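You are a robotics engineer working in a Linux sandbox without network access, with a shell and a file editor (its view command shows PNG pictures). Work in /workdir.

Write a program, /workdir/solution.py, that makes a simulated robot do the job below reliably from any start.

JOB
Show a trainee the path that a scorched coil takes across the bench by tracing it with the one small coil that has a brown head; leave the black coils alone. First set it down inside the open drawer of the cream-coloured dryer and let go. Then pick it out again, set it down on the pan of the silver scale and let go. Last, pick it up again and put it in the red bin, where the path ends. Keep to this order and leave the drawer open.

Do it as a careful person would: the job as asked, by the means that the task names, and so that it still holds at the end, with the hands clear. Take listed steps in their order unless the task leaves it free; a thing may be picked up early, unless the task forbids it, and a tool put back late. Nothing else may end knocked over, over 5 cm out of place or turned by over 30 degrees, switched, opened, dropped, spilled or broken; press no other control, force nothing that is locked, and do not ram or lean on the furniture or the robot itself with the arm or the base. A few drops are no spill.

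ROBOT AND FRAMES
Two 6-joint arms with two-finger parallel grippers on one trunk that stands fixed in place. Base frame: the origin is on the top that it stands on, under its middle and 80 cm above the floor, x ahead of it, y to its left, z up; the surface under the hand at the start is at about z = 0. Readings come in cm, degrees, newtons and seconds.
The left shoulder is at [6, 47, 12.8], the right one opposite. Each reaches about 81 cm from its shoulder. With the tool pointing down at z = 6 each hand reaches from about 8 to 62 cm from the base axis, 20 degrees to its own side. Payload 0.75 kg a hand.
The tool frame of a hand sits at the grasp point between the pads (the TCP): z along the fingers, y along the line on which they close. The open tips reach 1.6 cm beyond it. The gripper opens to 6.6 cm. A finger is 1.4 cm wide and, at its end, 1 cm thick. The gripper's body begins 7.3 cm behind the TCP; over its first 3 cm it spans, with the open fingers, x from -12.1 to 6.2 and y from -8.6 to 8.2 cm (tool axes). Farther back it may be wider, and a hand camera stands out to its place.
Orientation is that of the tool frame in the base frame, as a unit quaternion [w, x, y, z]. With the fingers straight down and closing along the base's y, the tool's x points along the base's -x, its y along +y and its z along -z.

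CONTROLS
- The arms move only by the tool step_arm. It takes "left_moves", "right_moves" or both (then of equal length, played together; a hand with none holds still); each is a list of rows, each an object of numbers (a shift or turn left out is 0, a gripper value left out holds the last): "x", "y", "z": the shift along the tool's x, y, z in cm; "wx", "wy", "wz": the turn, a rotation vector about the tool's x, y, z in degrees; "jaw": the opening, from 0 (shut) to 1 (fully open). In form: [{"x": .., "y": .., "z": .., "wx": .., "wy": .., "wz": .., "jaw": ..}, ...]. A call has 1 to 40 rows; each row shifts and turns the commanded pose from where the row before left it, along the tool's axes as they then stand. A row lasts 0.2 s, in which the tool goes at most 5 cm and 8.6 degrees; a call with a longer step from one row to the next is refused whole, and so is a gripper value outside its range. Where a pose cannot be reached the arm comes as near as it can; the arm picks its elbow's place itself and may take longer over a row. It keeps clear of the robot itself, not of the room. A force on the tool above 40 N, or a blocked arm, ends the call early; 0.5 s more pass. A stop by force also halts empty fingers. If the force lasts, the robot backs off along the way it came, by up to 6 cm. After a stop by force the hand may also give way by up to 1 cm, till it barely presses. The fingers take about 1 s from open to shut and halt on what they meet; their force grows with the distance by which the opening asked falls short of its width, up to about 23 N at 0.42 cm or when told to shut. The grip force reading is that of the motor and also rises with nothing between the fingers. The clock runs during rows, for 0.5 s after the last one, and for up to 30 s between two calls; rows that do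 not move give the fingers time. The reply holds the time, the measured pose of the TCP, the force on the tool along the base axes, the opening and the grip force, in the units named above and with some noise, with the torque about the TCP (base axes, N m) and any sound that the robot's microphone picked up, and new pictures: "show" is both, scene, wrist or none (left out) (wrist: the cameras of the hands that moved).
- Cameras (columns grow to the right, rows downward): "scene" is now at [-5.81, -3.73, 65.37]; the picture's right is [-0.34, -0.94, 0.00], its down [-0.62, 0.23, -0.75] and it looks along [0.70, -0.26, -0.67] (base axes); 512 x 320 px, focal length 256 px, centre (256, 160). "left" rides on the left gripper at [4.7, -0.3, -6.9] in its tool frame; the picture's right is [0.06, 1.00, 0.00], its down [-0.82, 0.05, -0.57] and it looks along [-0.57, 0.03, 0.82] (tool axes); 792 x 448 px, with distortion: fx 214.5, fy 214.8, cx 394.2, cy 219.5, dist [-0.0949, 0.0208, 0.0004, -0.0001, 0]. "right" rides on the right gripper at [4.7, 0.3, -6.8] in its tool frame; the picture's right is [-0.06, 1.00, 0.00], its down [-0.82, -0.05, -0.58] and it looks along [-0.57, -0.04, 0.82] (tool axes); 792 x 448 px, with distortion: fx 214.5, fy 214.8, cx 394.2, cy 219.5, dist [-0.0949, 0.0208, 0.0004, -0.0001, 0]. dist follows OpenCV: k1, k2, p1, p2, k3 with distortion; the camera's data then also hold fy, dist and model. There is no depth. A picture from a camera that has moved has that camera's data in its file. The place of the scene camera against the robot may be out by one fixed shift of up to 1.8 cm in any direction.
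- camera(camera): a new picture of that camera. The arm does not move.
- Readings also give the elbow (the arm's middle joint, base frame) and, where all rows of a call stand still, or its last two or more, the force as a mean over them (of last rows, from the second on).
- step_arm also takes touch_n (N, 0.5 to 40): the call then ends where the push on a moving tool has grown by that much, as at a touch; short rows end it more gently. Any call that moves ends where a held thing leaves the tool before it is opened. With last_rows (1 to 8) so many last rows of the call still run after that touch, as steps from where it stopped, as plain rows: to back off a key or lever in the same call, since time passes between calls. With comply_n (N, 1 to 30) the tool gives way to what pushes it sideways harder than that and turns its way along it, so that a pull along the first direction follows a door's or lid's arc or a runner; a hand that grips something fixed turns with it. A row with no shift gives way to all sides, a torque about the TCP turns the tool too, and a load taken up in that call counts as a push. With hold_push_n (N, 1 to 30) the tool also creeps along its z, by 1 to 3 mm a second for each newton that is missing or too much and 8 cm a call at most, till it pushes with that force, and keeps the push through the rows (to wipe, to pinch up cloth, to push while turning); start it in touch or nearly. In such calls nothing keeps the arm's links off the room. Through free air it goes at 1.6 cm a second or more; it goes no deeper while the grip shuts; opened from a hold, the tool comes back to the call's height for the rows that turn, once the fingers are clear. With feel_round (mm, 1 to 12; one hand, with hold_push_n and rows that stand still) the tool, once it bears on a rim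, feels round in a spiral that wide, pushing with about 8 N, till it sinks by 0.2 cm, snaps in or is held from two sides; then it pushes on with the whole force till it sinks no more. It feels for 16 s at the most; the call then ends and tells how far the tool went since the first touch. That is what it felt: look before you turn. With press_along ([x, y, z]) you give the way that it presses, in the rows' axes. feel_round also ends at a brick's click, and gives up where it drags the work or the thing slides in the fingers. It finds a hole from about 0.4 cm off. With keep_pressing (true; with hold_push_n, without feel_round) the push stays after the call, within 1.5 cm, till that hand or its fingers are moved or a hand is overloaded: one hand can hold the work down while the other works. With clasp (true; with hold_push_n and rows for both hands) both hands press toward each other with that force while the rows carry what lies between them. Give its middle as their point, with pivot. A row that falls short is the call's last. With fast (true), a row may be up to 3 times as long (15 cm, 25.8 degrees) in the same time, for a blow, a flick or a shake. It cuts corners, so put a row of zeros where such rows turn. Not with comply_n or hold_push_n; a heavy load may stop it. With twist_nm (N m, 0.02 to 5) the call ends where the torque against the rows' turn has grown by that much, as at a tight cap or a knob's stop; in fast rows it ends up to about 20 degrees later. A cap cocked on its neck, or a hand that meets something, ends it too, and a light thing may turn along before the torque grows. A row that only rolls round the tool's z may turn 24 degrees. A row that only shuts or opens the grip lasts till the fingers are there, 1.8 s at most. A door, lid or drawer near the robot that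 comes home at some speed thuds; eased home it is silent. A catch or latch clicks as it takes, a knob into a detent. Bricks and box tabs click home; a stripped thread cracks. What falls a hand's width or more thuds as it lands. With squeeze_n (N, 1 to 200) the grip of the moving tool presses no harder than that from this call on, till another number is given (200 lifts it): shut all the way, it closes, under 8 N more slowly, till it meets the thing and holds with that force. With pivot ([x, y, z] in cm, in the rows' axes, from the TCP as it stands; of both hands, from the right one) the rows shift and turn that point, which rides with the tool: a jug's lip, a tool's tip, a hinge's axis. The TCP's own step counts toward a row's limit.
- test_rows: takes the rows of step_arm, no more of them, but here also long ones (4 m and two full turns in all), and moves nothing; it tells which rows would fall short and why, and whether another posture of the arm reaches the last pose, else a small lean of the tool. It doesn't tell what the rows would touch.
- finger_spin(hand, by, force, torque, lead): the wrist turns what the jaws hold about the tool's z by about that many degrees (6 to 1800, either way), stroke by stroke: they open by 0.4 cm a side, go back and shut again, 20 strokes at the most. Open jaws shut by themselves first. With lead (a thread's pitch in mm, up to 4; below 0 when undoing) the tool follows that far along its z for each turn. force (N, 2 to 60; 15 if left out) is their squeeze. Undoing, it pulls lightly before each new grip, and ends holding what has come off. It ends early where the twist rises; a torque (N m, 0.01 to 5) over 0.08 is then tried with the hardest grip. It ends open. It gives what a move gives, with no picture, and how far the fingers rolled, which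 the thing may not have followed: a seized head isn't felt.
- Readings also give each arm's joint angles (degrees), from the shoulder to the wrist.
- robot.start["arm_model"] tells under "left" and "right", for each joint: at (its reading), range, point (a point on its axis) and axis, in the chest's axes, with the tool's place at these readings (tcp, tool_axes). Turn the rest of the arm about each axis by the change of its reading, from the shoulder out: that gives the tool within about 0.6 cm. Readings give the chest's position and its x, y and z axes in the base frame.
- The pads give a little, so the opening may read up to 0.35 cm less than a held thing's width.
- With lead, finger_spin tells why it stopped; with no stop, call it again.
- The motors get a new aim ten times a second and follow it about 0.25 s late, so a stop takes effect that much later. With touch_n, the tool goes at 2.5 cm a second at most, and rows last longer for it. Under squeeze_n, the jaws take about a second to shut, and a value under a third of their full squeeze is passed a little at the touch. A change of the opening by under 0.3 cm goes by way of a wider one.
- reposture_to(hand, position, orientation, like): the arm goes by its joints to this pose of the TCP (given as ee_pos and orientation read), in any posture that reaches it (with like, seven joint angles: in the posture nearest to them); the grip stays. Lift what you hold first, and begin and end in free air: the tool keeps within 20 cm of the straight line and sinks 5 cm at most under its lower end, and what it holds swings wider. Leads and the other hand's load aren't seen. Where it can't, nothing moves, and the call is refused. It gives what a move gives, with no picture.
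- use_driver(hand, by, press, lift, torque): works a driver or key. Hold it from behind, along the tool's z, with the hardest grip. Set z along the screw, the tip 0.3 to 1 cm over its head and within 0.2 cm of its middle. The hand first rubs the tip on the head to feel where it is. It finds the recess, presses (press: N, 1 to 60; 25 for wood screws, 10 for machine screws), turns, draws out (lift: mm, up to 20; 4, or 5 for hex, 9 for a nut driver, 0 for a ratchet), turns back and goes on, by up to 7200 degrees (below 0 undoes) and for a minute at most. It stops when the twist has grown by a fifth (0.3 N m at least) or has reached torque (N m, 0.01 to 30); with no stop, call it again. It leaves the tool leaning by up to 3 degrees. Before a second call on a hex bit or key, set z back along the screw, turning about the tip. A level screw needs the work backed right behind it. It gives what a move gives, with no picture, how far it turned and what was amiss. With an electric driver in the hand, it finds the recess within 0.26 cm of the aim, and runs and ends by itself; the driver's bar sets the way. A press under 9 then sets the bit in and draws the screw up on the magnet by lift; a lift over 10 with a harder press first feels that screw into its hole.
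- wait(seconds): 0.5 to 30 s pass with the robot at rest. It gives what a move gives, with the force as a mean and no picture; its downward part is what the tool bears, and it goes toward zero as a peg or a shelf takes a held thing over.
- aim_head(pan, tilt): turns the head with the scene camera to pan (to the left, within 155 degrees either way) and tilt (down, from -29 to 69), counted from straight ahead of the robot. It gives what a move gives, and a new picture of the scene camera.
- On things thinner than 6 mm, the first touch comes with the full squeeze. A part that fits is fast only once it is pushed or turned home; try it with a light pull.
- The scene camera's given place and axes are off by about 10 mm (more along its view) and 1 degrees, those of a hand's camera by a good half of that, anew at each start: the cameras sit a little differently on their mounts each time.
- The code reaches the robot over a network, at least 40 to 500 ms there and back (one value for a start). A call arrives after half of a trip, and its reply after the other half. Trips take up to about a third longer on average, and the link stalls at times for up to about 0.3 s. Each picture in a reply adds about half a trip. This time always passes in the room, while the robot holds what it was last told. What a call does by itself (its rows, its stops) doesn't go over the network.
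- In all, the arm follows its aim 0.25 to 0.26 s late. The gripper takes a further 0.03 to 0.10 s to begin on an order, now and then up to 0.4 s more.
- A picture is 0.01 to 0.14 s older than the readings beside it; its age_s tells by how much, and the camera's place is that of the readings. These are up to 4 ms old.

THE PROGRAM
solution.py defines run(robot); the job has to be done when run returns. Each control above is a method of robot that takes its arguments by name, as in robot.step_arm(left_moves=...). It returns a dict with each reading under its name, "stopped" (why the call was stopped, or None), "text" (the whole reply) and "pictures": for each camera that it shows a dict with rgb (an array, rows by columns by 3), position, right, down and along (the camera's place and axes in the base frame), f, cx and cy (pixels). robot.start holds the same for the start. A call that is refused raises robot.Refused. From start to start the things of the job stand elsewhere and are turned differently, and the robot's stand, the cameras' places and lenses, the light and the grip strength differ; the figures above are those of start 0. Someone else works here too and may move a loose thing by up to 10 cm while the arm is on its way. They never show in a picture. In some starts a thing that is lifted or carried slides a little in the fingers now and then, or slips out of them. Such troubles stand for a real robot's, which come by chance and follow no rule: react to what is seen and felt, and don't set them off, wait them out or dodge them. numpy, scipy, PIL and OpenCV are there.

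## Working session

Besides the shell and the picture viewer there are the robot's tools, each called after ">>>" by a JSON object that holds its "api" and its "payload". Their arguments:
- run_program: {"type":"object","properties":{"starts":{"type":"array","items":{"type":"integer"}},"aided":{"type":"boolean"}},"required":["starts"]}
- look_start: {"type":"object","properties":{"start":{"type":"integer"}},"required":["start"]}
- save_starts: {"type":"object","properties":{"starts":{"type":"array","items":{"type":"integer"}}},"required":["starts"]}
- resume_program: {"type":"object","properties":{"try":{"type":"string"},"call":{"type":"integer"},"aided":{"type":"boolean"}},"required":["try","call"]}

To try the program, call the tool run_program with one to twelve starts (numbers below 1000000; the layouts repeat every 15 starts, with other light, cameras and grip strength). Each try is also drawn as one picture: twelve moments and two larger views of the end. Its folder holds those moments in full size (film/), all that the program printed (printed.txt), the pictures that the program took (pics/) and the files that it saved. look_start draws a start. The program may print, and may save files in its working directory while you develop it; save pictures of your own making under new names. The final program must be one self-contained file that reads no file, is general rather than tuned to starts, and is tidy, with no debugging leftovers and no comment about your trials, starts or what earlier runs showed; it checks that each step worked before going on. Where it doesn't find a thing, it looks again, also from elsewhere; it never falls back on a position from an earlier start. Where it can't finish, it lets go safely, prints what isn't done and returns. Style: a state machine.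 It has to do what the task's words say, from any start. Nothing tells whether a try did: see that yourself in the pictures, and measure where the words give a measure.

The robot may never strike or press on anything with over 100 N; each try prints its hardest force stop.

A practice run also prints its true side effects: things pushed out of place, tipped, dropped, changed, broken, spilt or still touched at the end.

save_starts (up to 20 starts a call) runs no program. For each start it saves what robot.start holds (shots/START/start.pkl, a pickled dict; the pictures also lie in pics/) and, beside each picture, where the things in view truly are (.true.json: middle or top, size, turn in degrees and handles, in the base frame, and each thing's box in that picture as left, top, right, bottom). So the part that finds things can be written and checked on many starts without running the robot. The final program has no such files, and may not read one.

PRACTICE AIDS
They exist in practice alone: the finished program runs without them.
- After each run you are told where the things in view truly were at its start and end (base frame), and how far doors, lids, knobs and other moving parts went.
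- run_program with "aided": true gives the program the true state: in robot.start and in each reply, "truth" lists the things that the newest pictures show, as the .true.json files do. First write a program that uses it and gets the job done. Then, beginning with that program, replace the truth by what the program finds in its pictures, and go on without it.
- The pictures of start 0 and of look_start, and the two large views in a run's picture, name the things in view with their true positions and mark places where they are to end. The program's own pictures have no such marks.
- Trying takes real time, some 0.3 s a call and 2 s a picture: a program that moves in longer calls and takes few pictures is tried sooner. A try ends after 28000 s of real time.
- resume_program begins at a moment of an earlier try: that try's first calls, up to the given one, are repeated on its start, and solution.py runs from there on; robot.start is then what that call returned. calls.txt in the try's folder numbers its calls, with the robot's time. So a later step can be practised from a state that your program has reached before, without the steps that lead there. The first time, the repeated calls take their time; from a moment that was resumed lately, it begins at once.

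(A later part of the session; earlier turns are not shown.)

>>> {"api": "run_program", "payload": {"starts": [120,121,123,124,125,127,128,129], "aided": true}}

```text
start 120: the program ran to its end; ended at 571 s after 199 calls; force stops 0; side effects: none; picture: runs/013_start120/film.png
truly, at the start (base frame, cm): coil part middle [29.2, -22.0, 3.4], turned 73.0 degrees; dryer drawer tray top [35.0, -49.0, 3.0], turned -90.0 degrees; parts scale pan top [60.6, -25.5, 1.8], turned -90.0 degrees; reject bin middle [46.9, 0.5, 2.5], turned -138.0 degrees; coil part middle [38.4, 48.8, 14.2], turned -92.0 degrees; coil part middle [47.2, 48.6, 14.2], turned -91.0 degrees; coil part middle [47.1, 42.6, 14.2], turned -91.0 degrees; coil part middle [47.3, 54.7, 14.2], turned -91.0 degrees; coil part middle [38.2, 36.6, 14.2], turned -91.0 degrees; coil part middle [38.6, 61.0, 14.2], turned -91.0 degrees; rework tray middle [45.0, 48.5, 6.0], turned -91.0 degrees; coil part middle [47.0, 36.5, 14.2], turned -91.0 degrees; coil part middle [47.4, 60.9, 14.2], turned -91.0 degrees; coil part middle [29.8, 61.2, 14.2], turned -90.0 degrees; coil part middle [38.4, 74.0, 14.2], turned -90.0 degrees; coil part middle [42.8, 74.0, 14.2], turned -90.0 degrees
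truly, at the end (base frame, cm): coil part middle [47.8, -0.4, 1.1], turned -155.0 degrees; parts scale pan top [60.6, -25.5, 1.8], turned -90.0 degrees; reject bin middle [46.9, 0.5, 2.5], turned -138.0 degrees; coil part middle [38.4, 48.8, 14.2], turned -92.0 degrees; coil part middle [47.2, 48.6, 14.2], turned -91.0 degrees; coil part middle [47.1, 42.6, 14.2], turned -91.0 degrees; coil part middle [47.3, 54.7, 14.2], turned -91.0 degrees; coil part middle [29.5, 42.9, 14.2], turned -91.0 degrees; coil part middle [38.2, 36.6, 14.2], turned -91.0 degrees; coil part middle [29.7, 55.1, 14.2], turned -91.0 degrees; coil part middle [38.6, 61.0, 14.2], turned -91.0 degrees; rework tray middle [45.0, 48.5, 6.0], turned -91.0 degrees; coil part middle [47.0, 36.5, 14.2], turned -91.0 degrees; coil part middle [47.4, 60.9, 14.2], turned -91.0 degrees; coil part middle [29.8, 61.2, 14.2], turned -90.0 degrees; dryer heat switch middle [48.0, -49.0, 15.6], turned to 0.0 degrees (shut 0.0, open 90.0)
truly, parts that move: dryer heat switch turns from 0 (shut) to 90 (open) degrees: 0 at the start, 0 to 0 on the way, 0 at the end; dryer drawer slides from 0 (shut) to 160 (open) mm: 160 at the start, 158.9 to 160 on the way, 158.9 at the end; dryer power switch turns from 0 (shut) to 90 (open) degrees: 0 at the start, 0 to 0 on the way, 0 at the end; parts scale tare button slides from 0 (shut) to 2 (open) mm: -0 at the start, -0 to -0 on the way, -0 at the end; press lever turns from 0 (shut) to 65 (open) degrees: -0 at the start, -0 to -0 on the way, -0 at the end
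HOOK drops {2: 0.91, 1: 0.12}
The coil is in its place at the dryer's drawer
A move ended early: hook slip
The coil is not in the hand
The coil is in its place at the scale
A move ended early: hook slip
The coil is not in the hand
The coil is in its place at the red bin
The path is traced
clea surv find chec appr gras carr set_ find chec appr gras carr reco lost find chec appr gras carr set_ find chec appr find chec appr find chec appr gras carr reco lost find park surv find chec fini | 570.8 s, real 1118

start 121: the program ran to its end; ended at 529 s after 211 calls; force stops 0; side effects: none; picture: runs/013_start121/film.png
truly, at the start (base frame, cm): coil part middle [1.7, -31.0, 3.4], turned 66.0 degrees; dryer drawer tray top [35.0, -49.0, 3.0], turned -90.0 degrees; parts scale pan top [33.5, -25.5, 1.8], turned -90.0 degrees; reject bin middle [22.7, -7.5, 2.5], turned 58.0 degrees; coil part middle [29.5, 42.9, 14.2], turned -91.0 degrees; coil part middle [29.7, 55.0, 14.2], turned -91.0 degrees; coil part middle [38.4, 48.8, 14.2], turned -92.0 degrees; coil part middle [29.8, 61.2, 14.2], turned -90.0 degrees; coil part middle [38.2, 36.6, 14.2], turned -91.0 degrees; coil part middle [38.7, 61.0, 14.2], turned -91.0 degrees; coil part middle [47.2, 48.6, 14.2], turned -91.0 degrees; coil part middle [47.1, 42.5, 14.2], turned -91.0 degrees; coil part middle [47.3, 54.7, 14.2], turned -91.0 degrees; dryer power switch middle [48.0, -40.5, 15.6], turned to 0.0 degrees (shut 0.0, open 90.0); coil part middle [47.0, 36.5, 14.2], turned -91.0 degrees; coil part middle [47.4, 60.9, 14.2], turned -91.0 degrees
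truly, at the end (base frame, cm): coil part middle [21.6, -6.6, 1.1], turned -45.0 degrees; dryer drawer tray top [35.0, -49.0, 3.0], turned -90.0 degrees; parts scale pan top [33.5, -25.5, 1.8], turned -90.0 degrees; reject bin middle [22.4, -7.8, 2.5], turned 59.0 degrees; coil part middle [29.5, 42.9, 14.2], turned -91.0 degrees; coil part middle [29.7, 55.0, 14.2], turned -91.0 degrees; coil part middle [38.4, 48.8, 14.2], turned -92.0 degrees; coil part middle [38.2, 36.6, 14.2], turned -91.0 degrees; coil part middle [29.8, 61.2, 14.2], turned -90.0 degrees; coil part middle [38.7, 61.0, 14.2], turned -91.0 degrees; coil part middle [47.2, 48.6, 14.2], turned -91.0 degrees; coil part middle [47.1, 42.5, 14.2], turned -91.0 degrees; coil part middle [47.3, 54.7, 14.2], turned -91.0 degrees; coil part middle [47.0, 36.5, 14.2], turned -91.0 degrees; dryer heat switch middle [48.0, -49.0, 15.6], turned to 0.0 degrees (shut 0.0, open 90.0); coil part middle [47.4, 60.9, 14.2], turned -91.0 degrees
truly, parts that move: dryer power switch turns from 0 (shut) to 90 (open) degrees: 0 at the start, 0 to 0 on the way, 0 at the end; dryer heat switch turns from 0 (shut) to 90 (open) degrees: 0 at the start, 0 to 0 on the way, 0 at the end; parts scale tare button slides from 0 (shut) to 2 (open) mm: -0 at the start, -0 to -0 on the way, -0 at the end; dryer drawer slides from 0 (shut) to 160 (open) mm: 160 at the start, 159.5 to 160 on the way, 160 at the end; dryer start button slides from 0 (shut) to 4 (open) mm: -0 at the start, -0 to -0 on the way, -0 at the end; press lever turns from 0 (shut) to 65 (open) degrees: -0 at the start, -0 to -0 on the way, -0 at the end; press ram slides from 0 (shut) to 31 (open) mm: -0 at the start, -0 to -0 on the way, -0 at the end
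HOOK drops {0: 0.87, 2: 0.12}
A move ended early: hook slip
The coil is not in the hand
The coil is in its place at the dryer's drawer
The coil is in its place at the scale
A move ended early: hook slip
The coil is not in the hand
The coil is in its place at the red bin
The path is traced
clea surv find chec appr gras carr reco lost find chec appr gras carr set_ find chec appr gras carr set_ find chec appr gras carr reco lost find chec appr gras carr set_ find chec fini | 528.9 s, real 979

start 123: the program ran to its end; ended at 679 s after 180 calls; force stops 0; side effects: none; picture: runs/013_start123/film.png
truly, at the start (base frame, cm): coil part middle [36.3, -18.9, 3.4], turned 80.0 degrees; dryer drawer tray top [35.0, -49.0, 3.0], turned -90.0 degrees; parts scale pan top [57.7, -25.5, 1.8], turned -90.0 degrees; reject bin middle [49.0, 5.6, 2.5], turned 151.0 degrees; coil part middle [38.4, 48.8, 14.2], turned -92.0 degrees; coil part middle [47.2, 48.6, 14.2], turned -91.0 degrees; dryer power switch middle [48.0, -40.5, 15.6], turned to 0.0 degrees (shut 0.0, open 90.0); coil part middle [47.1, 42.5, 14.2], turned -91.0 degrees; coil part middle [47.3, 54.7, 14.2], turned -91.0 degrees; coil part middle [29.5, 42.9, 14.2], turned -91.0 degrees; coil part middle [38.2, 36.6, 14.2], turned -91.0 degrees; coil part middle [29.7, 55.0, 14.2], turned -91.0 degrees; coil part middle [38.7, 61.0, 14.2], turned -91.0 degrees; dryer heat switch middle [48.0, -49.0, 15.6], turned to 0.0 degrees (shut 0.0, open 90.0); coil part middle [47.0, 36.5, 14.2], turned -91.0 degrees; rework tray middle [45.0, 48.5, 6.0], turned -91.0 degrees
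truly, at the end (base frame, cm): coil part middle [36.8, -48.8, 4.8], turned 148.0 degrees; dryer drawer tray top [35.0, -49.0, 3.0], turned -90.0 degrees; parts scale pan top [57.7, -25.5, 1.8], turned -90.0 degrees; reject bin middle [49.0, 5.6, 2.5], turned 151.0 degrees; coil part middle [38.4, 48.8, 14.2], turned -92.0 degrees; coil part middle [47.2, 48.6, 14.2], turned -91.0 degrees; coil part middle [47.1, 42.5, 14.2], turned -91.0 degrees; coil part middle [47.3, 54.7, 14.2], turned -91.0 degrees; coil part middle [29.5, 42.9, 14.2], turned -91.0 degrees; coil part middle [38.2, 36.6, 14.2], turned -91.0 degrees; coil part middle [29.7, 55.0, 14.2], turned -91.0 degrees; coil part middle [38.7, 61.0, 14.2], turned -91.0 degrees; coil part middle [47.0, 36.5, 14.2], turned -91.0 degrees; rework tray middle [45.0, 48.5, 6.0], turned -91.0 degrees; coil part middle [47.4, 60.9, 14.2], turned -91.0 degrees; coil part middle [29.8, 61.2, 14.2], turned -90.0 degrees
truly, parts that move: dryer power switch turns from 0 (shut) to 90 (open) degrees: 0 at the start, 0 to 0 on the way, 0 at the end; dryer heat switch turns from 0 (shut) to 90 (open) degrees: 0 at the start, 0 to 0 on the way, 0 at the end; parts scale tare button slides from 0 (shut) to 2 (open) mm: -0 at the start, -0 to -0 on the way, -0 at the end; dryer drawer slides from 0 (shut) to 160 (open) mm: 160 at the start, 159.9 to 160 on the way, 160 at the end; dryer start button slides from 0 (shut) to 4 (open) mm: -0 at the start, -0 to -0 on the way, -0 at the end; press ram slides from 0 (shut) to 31 (open) mm: -0 at the start, -0 to -0 on the way, -0 at the end; press lever turns from 0 (shut) to 65 (open) degrees: -0 at the start, -0 to -0 on the way, -0 at the end
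HOOK drops {0: 0.06, 1: 0.79}
A move ended early: hook slip
The coil is not in the hand
The coil is in its place at the dryer's drawer
Not done: the coil to the scale, the coil to the red bin
clea surv find chec appr gras carr reco lost find park surv find chec appr gras carr set_ find chec appr find chec appr find chec appr find chec appr find park surv find chec appr find chec appr find chec appr find chec appr find chec appr appr find chec give | 678.4 s, real 1352

start 124: the program ran to its end; ended at 868 s after 253 calls; force stops 0; side effects: none; picture: runs/013_start124/film.png
truly, at the start (base frame, cm): coil part middle [8.0, -16.7, 3.4], turned 132.0 degrees; dryer drawer tray top [35.0, -34.0, 3.0], turned -90.0 degrees; parts scale pan top [33.1, -10.5, 1.8], turned -90.0 degrees; reject bin middle [8.4, 17.1, 2.5], turned -22.0 degrees; parts scale middle [31.3, -10.5, 0.9], turned -90.0 degrees; press lever middle [29.9, 29.0, 27.8], turned to -0.0 degrees (shut 0.0, open 65.0); parts scale tare button middle [22.7, -16.0, 1.9], slid to -0.0 (shut 0.0, open 0.2); dryer heat switch middle [48.0, -34.0, 15.6], turned to 0.0 degrees (shut 0.0, open 90.0); dryer start button middle [48.0, -42.5, 14.6], slid to -0.0 (shut 0.0, open 0.4); pass bin middle [46.3, 15.0, 2.5], turned -90.0 degrees; dryer drawer middle [30.5, -34.0, 4.9], slid to 16.0 (shut 0.0, open 16.0); dryer power switch middle [48.0, -25.5, 15.6], turned to 0.0 degrees (shut 0.0, open 90.0); press ram middle [28.5, 33.0, 16.8], slid to -0.0 (shut 0.0, open 3.1); antistatic brush middle [27.0, -55.0, 1.7], turned -20.0 degrees; lid middle [55.0, -58.0, 10.6], turned -90.0 degrees; alcohol spray bottle middle [30.0, -72.0, 11.2], turned 110.0 degrees
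truly, at the end (base frame, cm): coil part middle [30.3, -24.5, 5.5], turned -167.0 degrees; dryer drawer tray top [35.3, -34.0, 3.0], turned -90.0 degrees; parts scale pan top [33.1, -10.5, 1.8], turned -90.0 degrees; reject bin middle [8.4, 17.1, 2.5], turned -22.0 degrees; dryer drawer middle [30.9, -34.0, 4.9], slid to 15.66 (shut 0.0, open 16.0); parts scale tare button middle [22.7, -16.0, 1.9], slid to -0.0 (shut 0.0, open 0.2); dryer power switch middle [48.0, -25.5, 15.6], turned to 0.0 degrees (shut 0.0, open 90.0); press lever middle [29.9, 29.0, 27.8], turned to -0.0 degrees (shut 0.0, open 65.0); parts scale middle [31.3, -10.5, 0.9], turned -90.0 degrees; coil part middle [38.2, 51.6, 14.2], turned -91.0 degrees; coil part middle [47.0, 51.5, 14.2], turned -91.0 degrees; coil part middle [47.1, 57.5, 14.2], turned -91.0 degrees; press ram middle [28.5, 33.0, 16.8], slid to -0.0 (shut 0.0, open 3.1); coil part middle [29.6, 57.9, 14.2], turned -91.0 degrees; coil part middle [38.4, 63.8, 14.2], turned -92.0 degrees; coil part middle [47.2, 63.6, 14.2], turned -91.0 degrees
truly, parts that move: press lever turns from 0 (shut) to 65 (open) degrees: -0 at the start, -0 to -0 on the way, -0 at the end; parts scale tare button slides from 0 (shut) to 2 (open) mm: -0 at the start, -0 to -0 on the way, -0 at the end; dryer heat switch turns from 0 (shut) to 90 (open) degrees: 0 at the start, 0 to 0 on the way, 0 at the end; dryer start button slides from 0 (shut) to 4 (open) mm: -0 at the start, -0 to -0 on the way, -0 at the end; dryer drawer slides from 0 (shut) to 160 (open) mm: 160 at the start, 156.6 to 160 on the way, 156.6 at the end; dryer power switch turns from 0 (shut) to 90 (open) degrees: 0 at the start, 0 to 0 on the way, 0 at the end; press ram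 slides from 0 (shut) to 31 (open) mm: -0 at the start, -0 to -0 on the way, -0 at the end; alcohol spray bottle trigger turns from 0 (shut) to 20 (open) degrees: -0 at the start, -0 to -0 on the way, -0 at the end
HOOK drops {1: 0.8, 2: 0.26}
The coil is in its place at the dryer's drawer
A move ended early: hook slip
The coil is not in the hand
There is no room for the hand at the coil
Not done: the coil to the scale, the coil to the red bin
clea surv find chec appr appr gras carr set_ find chec appr gras carr reco lost find park surv find chec appr appr gras find chec appr find park surv find chec appr find chec appr find chec appr find chec appr find park surv find chec appr give | 868.1 s, real 1631

start 125: the program ran to its end; ended at 474 s after 199 calls; force stops 0; side effects: none; picture: runs/013_start125/film.png
truly, at the start (base frame, cm): coil part middle [21.5, -35.3, 3.4], turned 46.0 degrees; dryer drawer tray top [35.0, -54.0, 3.0], turned -90.0 degrees; parts scale pan top [41.8, -20.7, 1.8], turned -90.0 degrees; reject bin middle [19.7, -0.9, 2.5], turned -83.0 degrees; coil part middle [38.4, 43.8, 14.2], turned -92.0 degrees; dryer power switch middle [48.0, -45.5, 15.6], turned to 0.0 degrees (shut 0.0, open 90.0); coil part middle [47.3, 49.7, 14.2], turned -91.0 degrees; coil part middle [38.7, 56.0, 14.2], turned -91.0 degrees; coil part middle [47.2, 43.6, 14.2], turned -91.0 degrees; coil part middle [29.7, 50.0, 14.2], turned -91.0 degrees; coil part middle [47.4, 55.9, 14.2], turned -91.0 degrees; coil part middle [47.1, 37.5, 14.2], turned -91.0 degrees; coil part middle [29.8, 56.2, 14.2], turned -90.0 degrees; dryer heat switch middle [48.0, -54.0, 15.6], turned to 0.0 degrees (shut 0.0, open 90.0); coil part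 middle [29.5, 37.9, 14.2], turned -91.0 degrees; coil part middle [38.2, 31.6, 14.2], turned -91.0 degrees
truly, at the end (base frame, cm): coil part middle [20.1, 0.1, 3.8], turned 172.0 degrees; dryer drawer tray top [35.1, -54.0, 3.0], turned -90.0 degrees; parts scale pan top [41.8, -20.7, 1.8], turned -90.0 degrees; reject bin middle [19.7, -0.9, 2.5], turned -83.0 degrees; coil part middle [38.4, 43.8, 14.2], turned -92.0 degrees; coil part middle [47.3, 49.7, 14.2], turned -91.0 degrees; coil part middle [38.7, 56.0, 14.2], turned -91.0 degrees; coil part middle [47.2, 43.6, 14.2], turned -91.0 degrees; coil part middle [29.7, 50.0, 14.2], turned -91.0 degrees; coil part middle [47.4, 55.9, 14.2], turned -91.0 degrees; coil part middle [47.1, 37.5, 14.2], turned -91.0 degrees; coil part middle [29.8, 56.2, 14.2], turned -90.0 degrees; coil part middle [29.5, 37.9, 14.2], turned -91.0 degrees; coil part middle [38.2, 31.6, 14.2], turned -91.0 degrees; tenth test probe middle [38.4, 69.0, 28.0], slid to -0.0 (shut 0.0, open 0.6); rework tray middle [45.0, 43.5, 6.0], turned -91.0 degrees
truly, parts that move: dryer power switch turns from 0 (shut) to 90 (open) degrees: 0 at the start, 0 to 0 on the way, 0 at the end; dryer heat switch turns from 0 (shut) to 90 (open) degrees: 0 at the start, 0 to 0 on the way, 0 at the end; tenth test probe slides from 0 (shut) to 6 (open) mm: -0 at the start, -0 to -0 on the way, -0 at the end; parts scale tare button slides from 0 (shut) to 2 (open) mm: -0 at the start, -0 to -0 on the way, -0 at the end; dryer drawer slides from 0 (shut) to 160 (open) mm: 160 at the start, 158.6 to 160 on the way, 158.6 at the end; dryer start button slides from 0 (shut) to 4 (open) mm: -0 at the start, -0 to -0 on the way, -0 at the end; press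 lever turns from 0 (shut) to 65 (open) degrees: -0 at the start, -0 to -0 on the way, -0 at the end; press ram slides from 0 (shut) to 31 (open) mm: -0 at the start, -0 to -0 on the way, -0 at the end
HOOK drops {2: 0.68, 1: 0.75}
The coil is in its place at the dryer's drawer
A move ended early: hook slip
The coil is not in the hand
The coil is in its place at the scale
A move ended early: hook slip
The coil is not in the hand
The coil is in its place at the red bin
The path is traced
clea surv find chec appr gras carr set_ find chec appr gras carr reco lost find chec appr gras carr set_ find chec appr gras carr reco lost find chec appr gras carr set_ find chec fini | 474.2 s, real 948

start 127: the program ran to its end; ended at 563 s after 226 calls; force stops 0; side effects: none; picture: runs/013_start127/film.png
truly, at the start (base frame, cm): coil part middle [7.4, -22.2, 3.4], turned 150.0 degrees; dryer drawer tray top [35.0, -49.0, 3.0], turned -90.0 degrees; parts scale pan top [41.8, -17.7, 1.8], turned -90.0 degrees; reject bin middle [36.5, 1.5, 2.5], turned -44.0 degrees; coil part middle [38.4, 48.8, 14.2], turned -92.0 degrees; coil part middle [47.2, 48.6, 14.2], turned -91.0 degrees; coil part middle [47.1, 42.6, 14.2], turned -91.0 degrees; coil part middle [47.3, 54.7, 14.2], turned -91.0 degrees; coil part middle [38.2, 36.6, 14.2], turned -91.0 degrees; coil part middle [29.7, 55.1, 14.2], turned -91.0 degrees; coil part middle [38.6, 61.0, 14.2], turned -91.0 degrees; rework tray middle [45.0, 48.5, 6.0], turned -91.0 degrees; coil part middle [47.0, 36.5, 14.2], turned -91.0 degrees; coil part middle [47.4, 60.9, 14.2], turned -91.0 degrees; coil part middle [29.8, 61.2, 14.2], turned -90.0 degrees; coil part middle [38.4, 74.0, 14.2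], turned -90.0 degrees
truly, at the end (base frame, cm): coil part middle [37.0, 1.8, 3.8], turned -160.0 degrees; dryer drawer tray top [35.1, -49.0, 3.0], turned -90.0 degrees; parts scale pan top [41.8, -17.7, 1.8], turned -90.0 degrees; reject bin middle [36.5, 1.5, 2.5], turned -44.0 degrees; coil part middle [38.4, 48.8, 14.2], turned -92.0 degrees; coil part middle [47.2, 48.6, 14.2], turned -91.0 degrees; coil part middle [47.1, 42.6, 14.2], turned -91.0 degrees; coil part middle [47.3, 54.7, 14.2], turned -91.0 degrees; coil part middle [29.5, 42.9, 14.2], turned -91.0 degrees; coil part middle [38.2, 36.6, 14.2], turned -91.0 degrees; coil part middle [29.7, 55.1, 14.2], turned -91.0 degrees; coil part middle [38.6, 61.0, 14.2], turned -91.0 degrees; rework tray middle [45.0, 48.5, 6.0], turned -91.0 degrees; coil part middle [47.0, 36.5, 14.2], turned -91.0 degrees; coil part middle [47.4, 60.9, 14.2], turned -91.0 degrees; coil part middle [29.8, 61.2, 14.2], turned -90.0 degrees
truly, parts that move: dryer heat switch turns from 0 (shut) to 90 (open) degrees: 0 at the start, 0 to 0 on the way, 0 at the end; dryer power switch turns from 0 (shut) to 90 (open) degrees: 0 at the start, 0 to 0 on the way, 0 at the end; dryer start button slides from 0 (shut) to 4 (open) mm: -0 at the start, -0 to -0 on the way, -0 at the end; dryer drawer slides from 0 (shut) to 160 (open) mm: 160 at the start, 159.2 to 160 on the way, 159.3 at the end; parts scale tare button slides from 0 (shut) to 2 (open) mm: -0 at the start, -0 to -0 on the way, -0 at the end; press lever turns from 0 (shut) to 65 (open) degrees: -0 at the start, -0 to -0 on the way, -0 at the end
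HOOK drops {0: 0.74, 2: 0.89}
A move ended early: hook slip
The coil is not in the hand
The coil is in its place at the dryer's drawer
The coil is in its place at the scale
A move ended early: hook slip
The coil is not in the hand
The coil is in its place at the red bin
The path is traced
clea surv find chec appr gras carr reco lost find chec appr gras carr set_ find chec appr gras carr set_ find chec appr gras carr reco lost find chec appr gras carr set_ find chec fini | 563.1 s, real 1070

start 128: the program ran to its end; ended at 1086 s after 251 calls; force stops 1, the hardest at 48 N; side effects: none; picture: runs/013_start128/film.png
truly, at the start (base frame, cm): coil part middle [10.2, -22.1, 3.4], turned 83.0 degrees; dryer drawer tray top [35.0, -49.0, 3.0], turned -90.0 degrees; parts scale pan top [38.7, -25.5, 1.8], turned -90.0 degrees; reject bin middle [21.6, 4.2, 2.5], turned 169.0 degrees; coil part middle [38.4, 48.8, 14.2], turned -92.0 degrees; coil part middle [47.2, 48.6, 14.2], turned -91.0 degrees; coil part middle [47.1, 42.6, 14.2], turned -91.0 degrees; coil part middle [47.3, 54.7, 14.2], turned -91.0 degrees; coil part middle [29.5, 42.9, 14.2], turned -91.0 degrees; coil part middle [38.2, 36.6, 14.2], turned -91.0 degrees; coil part middle [29.7, 55.1, 14.2], turned -91.0 degrees; coil part middle [38.6, 61.0, 14.2], turned -91.0 degrees; coil part middle [47.0, 36.5, 14.2], turned -91.0 degrees; coil part middle [47.4, 60.9, 14.2], turned -91.0 degrees; coil part middle [29.8, 61.2, 14.2], turned -90.0 degrees; rework tray middle [45.0, 48.5, 6.0], turned -91.0 degrees
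truly, at the end (base frame, cm): parts scale pan top [38.7, -25.5, 1.8], turned -90.0 degrees; reject bin middle [21.6, 4.2, 2.5], turned 169.0 degrees; coil part middle [38.4, 48.8, 14.2], turned -92.0 degrees; coil part middle [47.2, 48.6, 14.2], turned -91.0 degrees; coil part middle [47.1, 42.6, 14.2], turned -91.0 degrees; coil part middle [47.3, 54.7, 14.2], turned -91.0 degrees; coil part middle [29.5, 42.9, 14.2], turned -91.0 degrees; coil part middle [38.2, 36.6, 14.2], turned -91.0 degrees; coil part middle [29.7, 55.1, 14.2], turned -91.0 degrees; coil part middle [38.6, 61.0, 14.2], turned -91.0 degrees; coil part middle [47.0, 36.5, 14.2], turned -91.0 degrees; coil part middle [47.4, 60.9, 14.2], turned -91.0 degrees; coil part middle [29.8, 61.2, 14.2], turned -90.0 degrees; rework tray middle [45.0, 48.5, 6.0], turned -91.0 degrees; tenth test probe middle [38.4, 74.0, 28.0], slid to -0.0 (shut 0.0, open 0.6); dryer power switch middle [48.0, -40.5, 15.6], turned to 0.0 degrees (shut 0.0, open 90.0)
truly, parts that move: parts scale tare button slides from 0 (shut) to 2 (open) mm: -0 at the start, -0 to -0 on the way, -0 at the end; tenth test probe slides from 0 (shut) to 6 (open) mm: -0 at the start, -0 to -0 on the way, -0 at the end; press ram slides from 0 (shut) to 31 (open) mm: -0 at the start, -0 to -0 on the way, -0 at the end; dryer drawer slides from 0 (shut) to 160 (open) mm: 160 at the start, 160 to 160 on the way, 160 at the end; dryer heat switch turns from 0 (shut) to 90 (open) degrees: 0 at the start, 0 to 0 on the way, 0 at the end; dryer start button slides from 0 (shut) to 4 (open) mm: -0 at the start, -0 to -0 on the way, -0 at the end; dryer power switch turns from 0 (shut) to 90 (open) degrees: 0 at the start, 0 to 0 on the way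, 0 at the end; press lever turns from 0 (shut) to 65 (open) degrees: -0 at the start, -0 to -0 on the way, -0 at the end
HOOK drops {0: 0.18, 1: 0.47}
A move ended early: hook slip
The coil is not in the hand
A move ended early: stopped in row 9 (right hand): the force on the tool passed its limit at 48 N (the readings are from after the stop); the commanded pose is now the measured one
Not done: the coil to the dryer's drawer, the coil to the scale, the coil to the red bin
clea surv find chec appr gras carr reco lost find park surv find park surv find park surv find park surv find park surv find park surv find park surv find reco find park surv give | 1074.6 s, real 2154

start 129: the program ran to its end; ended at 548 s after 191 calls; force stops 0; side effects: none; picture: runs/013_start129/film.png
truly, at the start (base frame, cm): coil part middle [32.3, -26.1, 3.4], turned -121.0 degrees; dryer drawer tray top [35.0, -49.0, 3.0], turned -90.0 degrees; parts scale pan top [59.5, -25.5, 1.8], turned -90.0 degrees; reject bin middle [56.8, 3.7, 2.5], turned -172.0 degrees; coil part middle [38.4, 48.8, 14.2], turned -92.0 degrees; coil part middle [47.2, 48.6, 14.2], turned -91.0 degrees; coil part middle [47.1, 42.5, 14.2], turned -91.0 degrees; coil part middle [47.3, 54.7, 14.2], turned -91.0 degrees; coil part middle [38.2, 36.6, 14.2], turned -91.0 degrees; coil part middle [29.5, 42.9, 14.2], turned -91.0 degrees; coil part middle [29.7, 55.0, 14.2], turned -91.0 degrees; coil part middle [47.0, 36.5, 14.2], turned -91.0 degrees; coil part middle [38.7, 61.0, 14.2], turned -91.0 degrees; coil part middle [29.8, 61.2, 14.2], turned -90.0 degrees; rework tray middle [45.0, 48.5, 6.0], turned -91.0 degrees; dryer power switch middle [48.0, -40.5, 15.6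], turned to 0.0 degrees (shut 0.0, open 90.0)
truly, at the end (base frame, cm): coil part middle [60.4, -24.9, 2.5], turned 122.0 degrees; parts scale pan top [59.5, -25.5, 1.8], turned -90.0 degrees; reject bin middle [56.8, 3.7, 2.5], turned -172.0 degrees; coil part middle [38.4, 48.8, 14.2], turned -92.0 degrees; coil part middle [47.2, 48.6, 14.2], turned -91.0 degrees; coil part middle [47.1, 42.5, 14.2], turned -91.0 degrees; coil part middle [47.3, 54.7, 14.2], turned -91.0 degrees; coil part middle [38.2, 36.6, 14.2], turned -91.0 degrees; coil part middle [29.5, 42.9, 14.2], turned -91.0 degrees; coil part middle [29.7, 55.0, 14.2], turned -91.0 degrees; coil part middle [47.0, 36.5, 14.2], turned -91.0 degrees; coil part middle [38.7, 61.0, 14.2], turned -91.0 degrees; parts scale middle [57.7, -25.5, 0.9], turned -90.0 degrees; coil part middle [47.4, 60.9, 14.2], turned -91.0 degrees; parts scale tare button middle [49.1, -31.0, 1.9], slid to -0.0 (shut 0.0, open 0.2); coil part middle [29.8, 61.2, 14.2], turned -90.0 degrees
truly, parts that move: dryer power switch turns from 0 (shut) to 90 (open) degrees: 0 at the start, 0 to 0 on the way, 0 at the end; tenth test probe slides from 0 (shut) to 6 (open) mm: -0 at the start, -0 to -0 on the way, -0 at the end; parts scale tare button slides from 0 (shut) to 2 (open) mm: -0 at the start, -0 to -0 on the way, -0 at the end; dryer drawer slides from 0 (shut) to 160 (open) mm: 160 at the start, 159.9 to 160 on the way, 160 at the end; dryer heat switch turns from 0 (shut) to 90 (open) degrees: 0 at the start, 0 to 0 on the way, 0 at the end; dryer start button slides from 0 (shut) to 4 (open) mm: -0 at the start, -0 to -0 on the way, -0 at the end
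HOOK drops {2: 0.4, 1: 0.84}
The coil is in its place at the dryer's drawer
A move ended early: hook slip
The coil is not in the hand
The coil is in its place at the scale
There is no room for the hand at the coil
There is no room for the hand at the coil
There is no room for the hand at the coil
There is no room for the hand at the coil
There is no room for the hand at the coil
There is no room for the hand at the coil
There is no room for the hand at the coil
There is no room for the hand at the coil
There is no room for the hand at the coil
There is no room for the hand at the coil
Not done: the coil to the red bin
clea surv find chec appr gras carr set_ find chec appr gras carr reco lost find chec appr gras carr park surv carr set_ find chec appr find chec appr find chec appr find chec appr find chec appr find chec appr find chec appr find chec appr find chec appr find chec appr find chec give | 547.9 s, real 1139
```

```bash
cd /workdir; grep -v '^      step' runs/013_start123/trace.txt | grep -v '  search [a-z]' | cut -c1-190 | sed -n '10,62p'
```

```text
  search_coil #0 ['0.48', '0.47'] [ 37.2 -17.2   5.2] yaw 81 tilt 1 [ 36.9 -19.1   3.3] TRUE [36.3, -18.9, 3.4] 80.0 0
== check leg 0 t 36.1 call 6 stance [ 44.2  41.4  18.4 -58.9 -13.2  -7.8] op 6.6 TRUE [36.3, -18.9, 3.4] 80.0 0
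== approach leg 0 t 36.1 call 6 stance [ 44.2  41.4  18.4 -58.9 -13.2  -7.8] op 6.6 TRUE [36.3, -18.9, 3.4] 80.0 0
  hold 0.6 3.8 cost 0.6 [ 44.   43.    6.5 -53.4 -16.  -11.9] -> 0.0 tilt 0 [  0.8  26.7   7.9   0.3   0.1 -20. ]
  search_coil #1 ['0.53'] [ 37.2 -17.    5.4] yaw 79 tilt 1 [ 36.8 -18.9   3.4] TRUE [36.3, -18.9, 3.4] 80.0 0
  search_coil #2 ['0.56', '0.31'] [ 37.  -16.9   5.7] yaw 78 tilt 1 [ 36.6 -18.8   3.7] TRUE [36.3, -18.9, 3.4] 80.0 0
  search_coil #3 ['0.56', '0.32'] [ 37.1 -16.9   5.5] yaw 80 tilt 1 [ 36.8 -18.8   3.5] TRUE [36.3, -18.9, 3.4] 80.0 0
== grasp leg 0 t 56.1 call 13 stance [ 44.5  43.2   8.7 -56.5 -17.1 -10.7] op 3.8 TRUE [36.3, -18.9, 3.4] 80.0 0
  search_coil #4 ['0.60', '0.37', '0.30', '0.28'] [ 37.  -16.8   5.7] yaw 79 tilt 1 [ 36.7 -18.7   3.7] TRUE [36.3, -18.9, 3.4] 80.0 0
== carry leg 0 t 82.1 call 25 stance [ 44.2  42.8  10.7 -53.7 -17.   -8.9] op 0.62 TRUE [36.1, -19.4, 7.7] 80.0 3
  vantage [ -4.7  20.5  22.3   5.9   2.  -19.7]
HOOK dropped at [ 34.7 -19.   12.9]
== recover leg 0 t 85.5 call 27 stance [ 44.3  40.1  12.9 -53.9 -17.2  -9.4] op 0.01 TRUE [34.4, -28.4, 1.8] -102.0 145
== lost leg 0 t 87.1 call 28 stance [ 44.3  40.1  12.9 -53.8 -17.2  -9.4] op 0.01 TRUE [34.4, -28.4, 1.8] -102.0 145
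== find_coil leg 0 t 92.2 call 30 stance [ 44.2  39.8  18.4 -53.8 -17.3  -8.9] op 3.17 TRUE [34.4, -28.4, 1.8] -102.0 145
  hold 0.6 3.8 cost 0.4 [ 44.   39.9   6.5  46.   14.4 -13.9] -> 0.0 tilt 0 [ -7.3  26.5   7.9  -6.5  -2.3 -19.9]
  vantage [ 41.6  35.8  18.1  48.4  14.9 -13.3]
  search_coil #5 []   TRUE [34.4, -28.4, 1.8] -102.0 145
  vantage [ 48.3  34.7  18.1 -18.3  -6.3 -19. ]
  search_coil #6 ['0.40'] [ 34.2 -31.3   1.6] yaw -67 tilt 78 [ 35.2 -28.7   1.3] TRUE [34.4, -28.4, 1.8] -102.0 145
  hold 0.6 3.8 cost 0.6 [ 44.5  43.1   6.5 -55.  -16.4 -11.5] -> 0.0 tilt 0 [  0.8  26.7   7.9   0.3   0.1 -20. ]
  vantage [ 46.1  38.2  18.1 -36.6 -11.9 -16. ]
  search_coil #7 ['0.27'] [ 33.9 -32.    0.5] yaw -76 tilt 80 [ 35.3 -29.6   0.1] TRUE [34.4, -28.4, 1.8] -102.0 145
  vantage [ 48.4  42.2  18.1 -98.9 -19.8   3.1]
  search_coil #8 []   TRUE [34.4, -28.4, 1.8] -102.0 145
== park leg 0 t 126.9 call 38 stance [ 48.2  41.7  18.8 -98.4 -19.5   2.1] op 3.17 TRUE [34.4, -28.4, 1.8] -102.0 145
== survey leg 0 t 134.5 call 39 stance [-26.4  35.4  40.6   0.7   2.9 -42.9] op 3.17 TRUE [34.4, -28.4, 1.8] -102.0 145
  search_coil #9 ['0.60', '0.53', '0.50', '0.37'] [ 31.  -30.3   0.6] yaw -76 tilt 82 [ 32.4 -27.9   0.3] 
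  search_coil #9 ['0.55', '0.42'] [ 31.2 -32.5   0.5] yaw -78 tilt 82 [ 32.7 -30.2   0.2] 
  search_coil #9 ['0.61', '0.31'] [ 32.2 -29.3   0.8] yaw -73 tilt 84 [ 33.5 -26.8   0.6] 
  search_coil #9 ['0.52', '0.44'] [ 30.4 -31.6   0.5] yaw -76 tilt 81 [ 31.8 -29.3   0.2] 
  search_coil #9 ['0.50', '0.47', '0.46', '0.45'] [ 32.8 -34.2   0.7] yaw -79 tilt 82 [ 34.3 -31.9   0.3] 
== find_coil leg 0 t 134.5 call 44 stance [-26.4  35.4  40.6   0.7   2.9 -42.9] op 3.17 TRUE [34.4, -28.4, 1.8] -102.0 145
  hold 0.6 3.8 cost 0.5 [ 34.3  31.1   1.8 -16.8  -2.9  -9.6] -> 3.6 tilt 84 [-7.8 27.6  3.3 52.8  8.  -6. ]
  vantage [ 39.3  29.5  15.6 -21.8  -9.3 -23.2]
  search_coil #9 ['0.40'] [ 34.  -31.1   2.3] yaw -58 tilt 87 [ 34.7 -28.4   2.5] TRUE [34.4, -28.4, 1.8] -102.0 145
  vantage [ 31.9  29.6  15.6  25.6  10.8 -22.6]
  search_coil #10 ['0.47'] [ 34.2 -30.8  -0.4] yaw -11 tilt 90 [ 35.  -29.    1.6] TRUE [34.4, -28.4, 1.8] -102.0 145
== check leg 0 t 186.5 call 48 stance [ 31.8  29.2  16.1  26.   11.4 -23.9] op 3.17 TRUE [34.4, -28.4, 1.8] -102.0 145
== approach leg 0 t 186.5 call 48 stance [ 31.8  29.2  16.1  26.   11.4 -23.9] op 3.17 TRUE [34.4, -28.4, 1.8] -102.0 145
  hold 0.7 3.9 cost 5.2 [ 34.   36.1   4.5  32.2  10.7 -16.9] -> 6.1 tilt 90 [ -1.1  29.8   6.  -13.9  -4.8 -19.4]
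  search_coil #11 ['0.44'] [ 33.9 -30.9   0.4] yaw -153 tilt 89 [ 34.3 -28.9   2.4] TRUE [34.4, -28.4, 1.8] -102.0 145
  search_coil #12 ['0.42'] [ 33.6 -30.8   0.3] yaw 124 tilt 91 [ 34.1 -28.9   2.3] TRUE [34.4, -28.4, 1.8] -102.0 145
  search_coil #13 ['0.39'] [ 33.6 -30.3  -0.4] yaw 127 tilt 93 [ 34.2 -28.4   1.6] TRUE [34.4, -28.4, 1.8] -102.0 145
== grasp leg 0 t 207.9 call 56 stance [ 35.1  35.3   6.5  41.7  15.1 -14.8] op 3.91 TRUE [34.4, -28.4, 1.8] -102.0 145
  search_coil #14 []   TRUE [34.4, -28.4, 1.8] -102.0 145
== carry leg 0 t 232.4 call 68 stance [ 35.8  34.8   8.5  40.   17.4 -13.1] op 0.75 TRUE [33.7, -28.6, 6.6] -100.0 143
  vantage [  4.3  21.7  22.3 -19.3  -6.7 -19.2]
  held #15 0.35 [4.8 0.  0.5] was [ 5.5 -0.   2.3] turn [-0.7 18.4 -0.4] now [ 23.6 -44.5  20.3] yaw 160 tilt 72 old [ 23.5 -44.4  18.3] yaw 74 tilt 90 TRUE [25.7, -44.8, 20.1] 169.0 143
  locate #16 dryer's drawer 0.45 sup 0.58 [ 34.6 -50.    0.1] yaw -1 tilt 3 lean [ 0.3 -2.6  0. ] was [ 34.2 -47.1  -1.5] yaw -0 tilt 0 offsets [0. 0. 0. 0. 0.]
== set_down leg 0 t 242.2 call 71 stance [  3.6  21.8  22.4 -17.4  -4.4 -22.3] op 0.75 TRUE [25.7, -44.8, 20.1] 169.0 143
  held #17 0.39 [4.8 0.  0.5] was [4.8 0.  0.5] turn [-0.9 -3.9  0.1] now [ 35.4 -48.4  10.2] yaw 2 tilt 94 old [ 35.4 -48.3  10.2] yaw 66 tilt 90 TRUE [36.9, -49.5, 10.7] 148.0 159
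  locate #18 dryer's drawer 0.39 sup 0.54 [ 35.6 -48.9   0.7] yaw 0 tilt 1 lean [-0.5  1.1  0. ] was [ 35.6 -49.7   0.4] yaw -0 tilt 0 offsets [ 0.5 -1.2 -0.  -1.2 -0.3]
```

```bash
cd /workdir && grep -v '^      step' runs/013_start128/trace.txt | grep -v '  search [a-z]' | cut -c1-170 | sed -n '1,50p'; grep -B3 -A3 'passed its limit' runs/013_start128/trace.txt | cut -c1-200
```

```text
== clear_view leg 0 t 0.0 call 0 stance [ 20.2  23.6  31.2 -20.2  -0.1   0.4] op 6.62 TRUE [10.2, -22.1, 3.4] 83.0 0
== survey leg 0 t 5.1 call 2 stance [  0.2  34.5  41.9  -0.3   0.4 -44.8] op 6.62 TRUE [10.2, -22.1, 3.4] 83.0 0
  search_coil #0 ['0.62', '0.61', '0.37'] [  9.1 -18.9   5.3] yaw 85 tilt 1 [  9.  -20.8   3.3] 
  search_coil #0 ['0.65'] [  9.1 -19.9   5.3] yaw 84 tilt 1 [  8.9 -21.9   3.3] 
HOOK shifted scale [-0.7  9.   0. ]
HOOK shifted red bin [2.5 5.6 0. ]
== find_coil leg 0 t 5.1 call 4 stance [  0.2  34.5  41.9  -0.3   0.4 -44.8] op 6.62 TRUE [10.2, -22.1, 3.4] 83.0 0
  hold 0.6 3.8 cost 0.5 [100.2  21.    6.5  52.5  15.9 -12.2] -> 0.0 tilt 0 [ -4.8  28.3   9.9   5.5   1.9 -19.9]
  vantage [ 97.1  16.   18.1  35.5  11.6 -16.3]
  search_coil #0 ['0.47', '0.46'] [ 11.3 -19.4   5.4] yaw 89 tilt 2 [ 11.3 -21.3   3.4] TRUE [10.2, -22.1, 3.4] 83.0 0
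== check leg 0 t 39.0 call 6 stance [ 96.2  16.1  18.   36.3  11.1 -16. ] op 6.62 TRUE [10.2, -22.1, 3.4] 83.0 0
== approach leg 0 t 39.0 call 6 stance [ 96.2  16.1  18.   36.3  11.1 -16. ] op 6.62 TRUE [10.2, -22.1, 3.4] 83.0 0
  hold 0.6 3.8 cost 1.1 [ 79.6  28.1   6.5 -80.2 -14.8  -2.6] -> 0.1 tilt 0 [  3.1  28.2   9.9  -2.4  -0.6 -15. ]
  search_coil #1 ['0.49', '0.49'] [ 11.6 -19.8   5.5] yaw 87 tilt 2 [ 11.5 -21.8   3.5] TRUE [10.2, -22.1, 3.4] 83.0 0
  search_coil #2 ['0.52'] [ 11.2 -19.8   5.7] yaw 88 tilt 2 [ 11.2 -21.7   3.7] TRUE [10.2, -22.1, 3.4] 83.0 0
  search_coil #3 ['0.50'] [ 11.1 -19.7   5.6] yaw 88 tilt 3 [ 11.1 -21.7   3.6] TRUE [10.2, -22.1, 3.4] 83.0 0
== grasp leg 0 t 65.0 call 14 stance [ 79.3  27.7   8.8 -82.1 -17.1  -2.2] op 3.81 TRUE [10.2, -22.1, 3.4] 83.0 0
  search_coil #4 ['0.54', '0.28'] [ 11.2 -19.6   5.5] yaw 87 tilt 2 [ 11.1 -21.6   3.5] TRUE [10.2, -22.1, 3.4] 83.0 0
== carry leg 0 t 90.1 call 26 stance [ 79.5  27.4  11.4 -81.1 -18.5   0.1] op 0.57 TRUE [10.1, -22.6, 8.3] 84.0 3
  vantage [ -1.2  23.2  24.6   1.9   0.5 -16. ]
HOOK dropped at [ 10.  -25.3  23.5]
== recover leg 0 t 94.3 call 28 stance [ 79.6  22.1  23.5 -81.2 -19.5   1.4] op 0.02 TRUE [9.2, -30.8, 2.1] -98.0 94
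== lost leg 0 t 95.9 call 29 stance [ 79.6  22.1  23.6 -81.2 -19.4   1.3] op 0.02 TRUE [9.2, -30.8, 2.1] -98.0 94
== find_coil leg 0 t 100.5 call 31 stance [ 79.3  21.9  29.9 -81.  -18.8   0.1] op 3.17 TRUE [9.2, -30.8, 2.1] -98.0 94
  hold 0.6 3.8 cost 0.0 [ 79.4  21.7   6.5  10.6   4.6 -24.6] -> 0.0 tilt 0 [ -4.8  28.2   9.9   5.5   2.4 -24.9]
  vantage [ 82.8  16.3  17.6   7.2   3.1 -24.8]
  search_coil #5 ['0.42'] [ 11.  -32.    0.5] yaw -117 tilt 88 [ 11.2 -30.    2.4] TRUE [9.2, -30.8, 2.1] -98.0 94
  vantage [ 95.   17.5  17.6 -45.  -17.7 -17.7]
  search_coil #6 ['0.35'] [ 12.6 -31.    0.8] yaw 79 tilt 91 [ 12.1 -29.1   2.8] TRUE [9.2, -30.8, 2.1] -98.0 94
  hold 0.6 3.8 cost 1.2 [ 79.6  27.8   6.5 -83.1 -14.9  -1.8] -> 0.1 tilt 0 [  3.1  28.2   9.9  -2.4  -0.6 -15. ]
  vantage [ 84.5  24.7  18.4 -68.  -13.9  -5.6]
  search_coil #7 []   TRUE [9.2, -30.8, 2.1] -98.0 94
  vantage [  83.7   27.5   18.4 -127.1  -12.     9.1]
  search_coil #8 []   TRUE [9.2, -30.8, 2.1] -98.0 94
== park leg 0 t 137.4 call 41 stance [  83.5   27.6   18.9 -126.7  -11.6    7.7] op 3.17 TRUE [9.2, -30.8, 2.1] -98.0 94
== survey leg 0 t 145.8 call 42 stance [-25.1  35.7  40.2  -0.6   1.7 -42. ] op 3.17 TRUE [9.2, -30.8, 2.1] -98.0 94
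  search_coil #9 []   
  search_coil #9 []   
  search_coil #9 []   
  search_coil #9 []   
  search_coil #9 ['0.41', '0.35'] [-1.8 46.4  5.2] yaw -90 tilt 1 [-1.8 48.4  3.3] 
== find_coil leg 0 t 145.8 call 47 stance [-25.1  35.7  40.2  -0.6   1.7 -42. ] op 3.17 TRUE [9.2, -30.8, 2.1] -98.0 94
  hold 0.6 3.8 cost 199.1 [ 95.   93.8   6.4 -95.5 -29.9   2.9] -> 0.1 tilt 0 [ -3.5  28.8   9.8   4.6   2.4 -29.9]
  vantage [101.   68.1  17.9 -21.5 -22.  -55.8]
  search_coil #9 []   
  vantage [ 99.2  74.2  15.4 -19.7 -20.2 -56.5]
  search_coil #10 []   
  hold 0.6 3.8 cost 119.2 [ 49.3 114.7   6.5  67.1  13.8  -5.8] -> 0.1 tilt 0 [  4.2  29.    9.9  -3.1  -0.8 -15. ]
  vantage [ 46.6  87.9  17.9   9.8  10.2 -59.1]
  search_coil #11 []   
  vantage [ 63.6  69.2  17.5 -16.3 -12.6 -43.2]
      step n=8 t 984.5 at [29.19, -7.33, 16.36] err [-0.24, 0.08, -1.1] rot [-0.8  0.9  0.2] F [6.3, 13.6, -0.2] op 3.17  
      step n=4 t 986.0 at [26.2, -6.16, 16.9] err [-0.24, -0.37, -0.56] rot [-0.   0.2  0. ] F [0.0, -4.7, -4.7] op 3.17  
      step n=9 t 988.6 at [34.94, 11.86, 17.5] err [-1.81, -3.13, 0.04] rot [-2.3 -0.7  1.8] F [1.1, 3.1, 8.6] op 3.07 stopped in row 9 (right hand): the force on the tool passed its limit at 48 N (th
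== recover leg 0 t 988.6 call 225 stance [ 63.8  65.6  17.5 -13.8 -12.7 -42. ] op 3.07 
      step n=4 t 990.2 at [34.98, 11.77, 17.53] err [0.04, -0.09, 0.03] rot [-0.  -0.6  0. ] F [-3.2, -11.5, 2.1] op 2.96  
      step n=11 t 993.2 at [34.83, 11.66, 22.93] err [-0.11, -0.2, -0.57] rot [-0.4 -0.3  0.1] F [-11.8, -32.3, -17.1] op 3.04  
```

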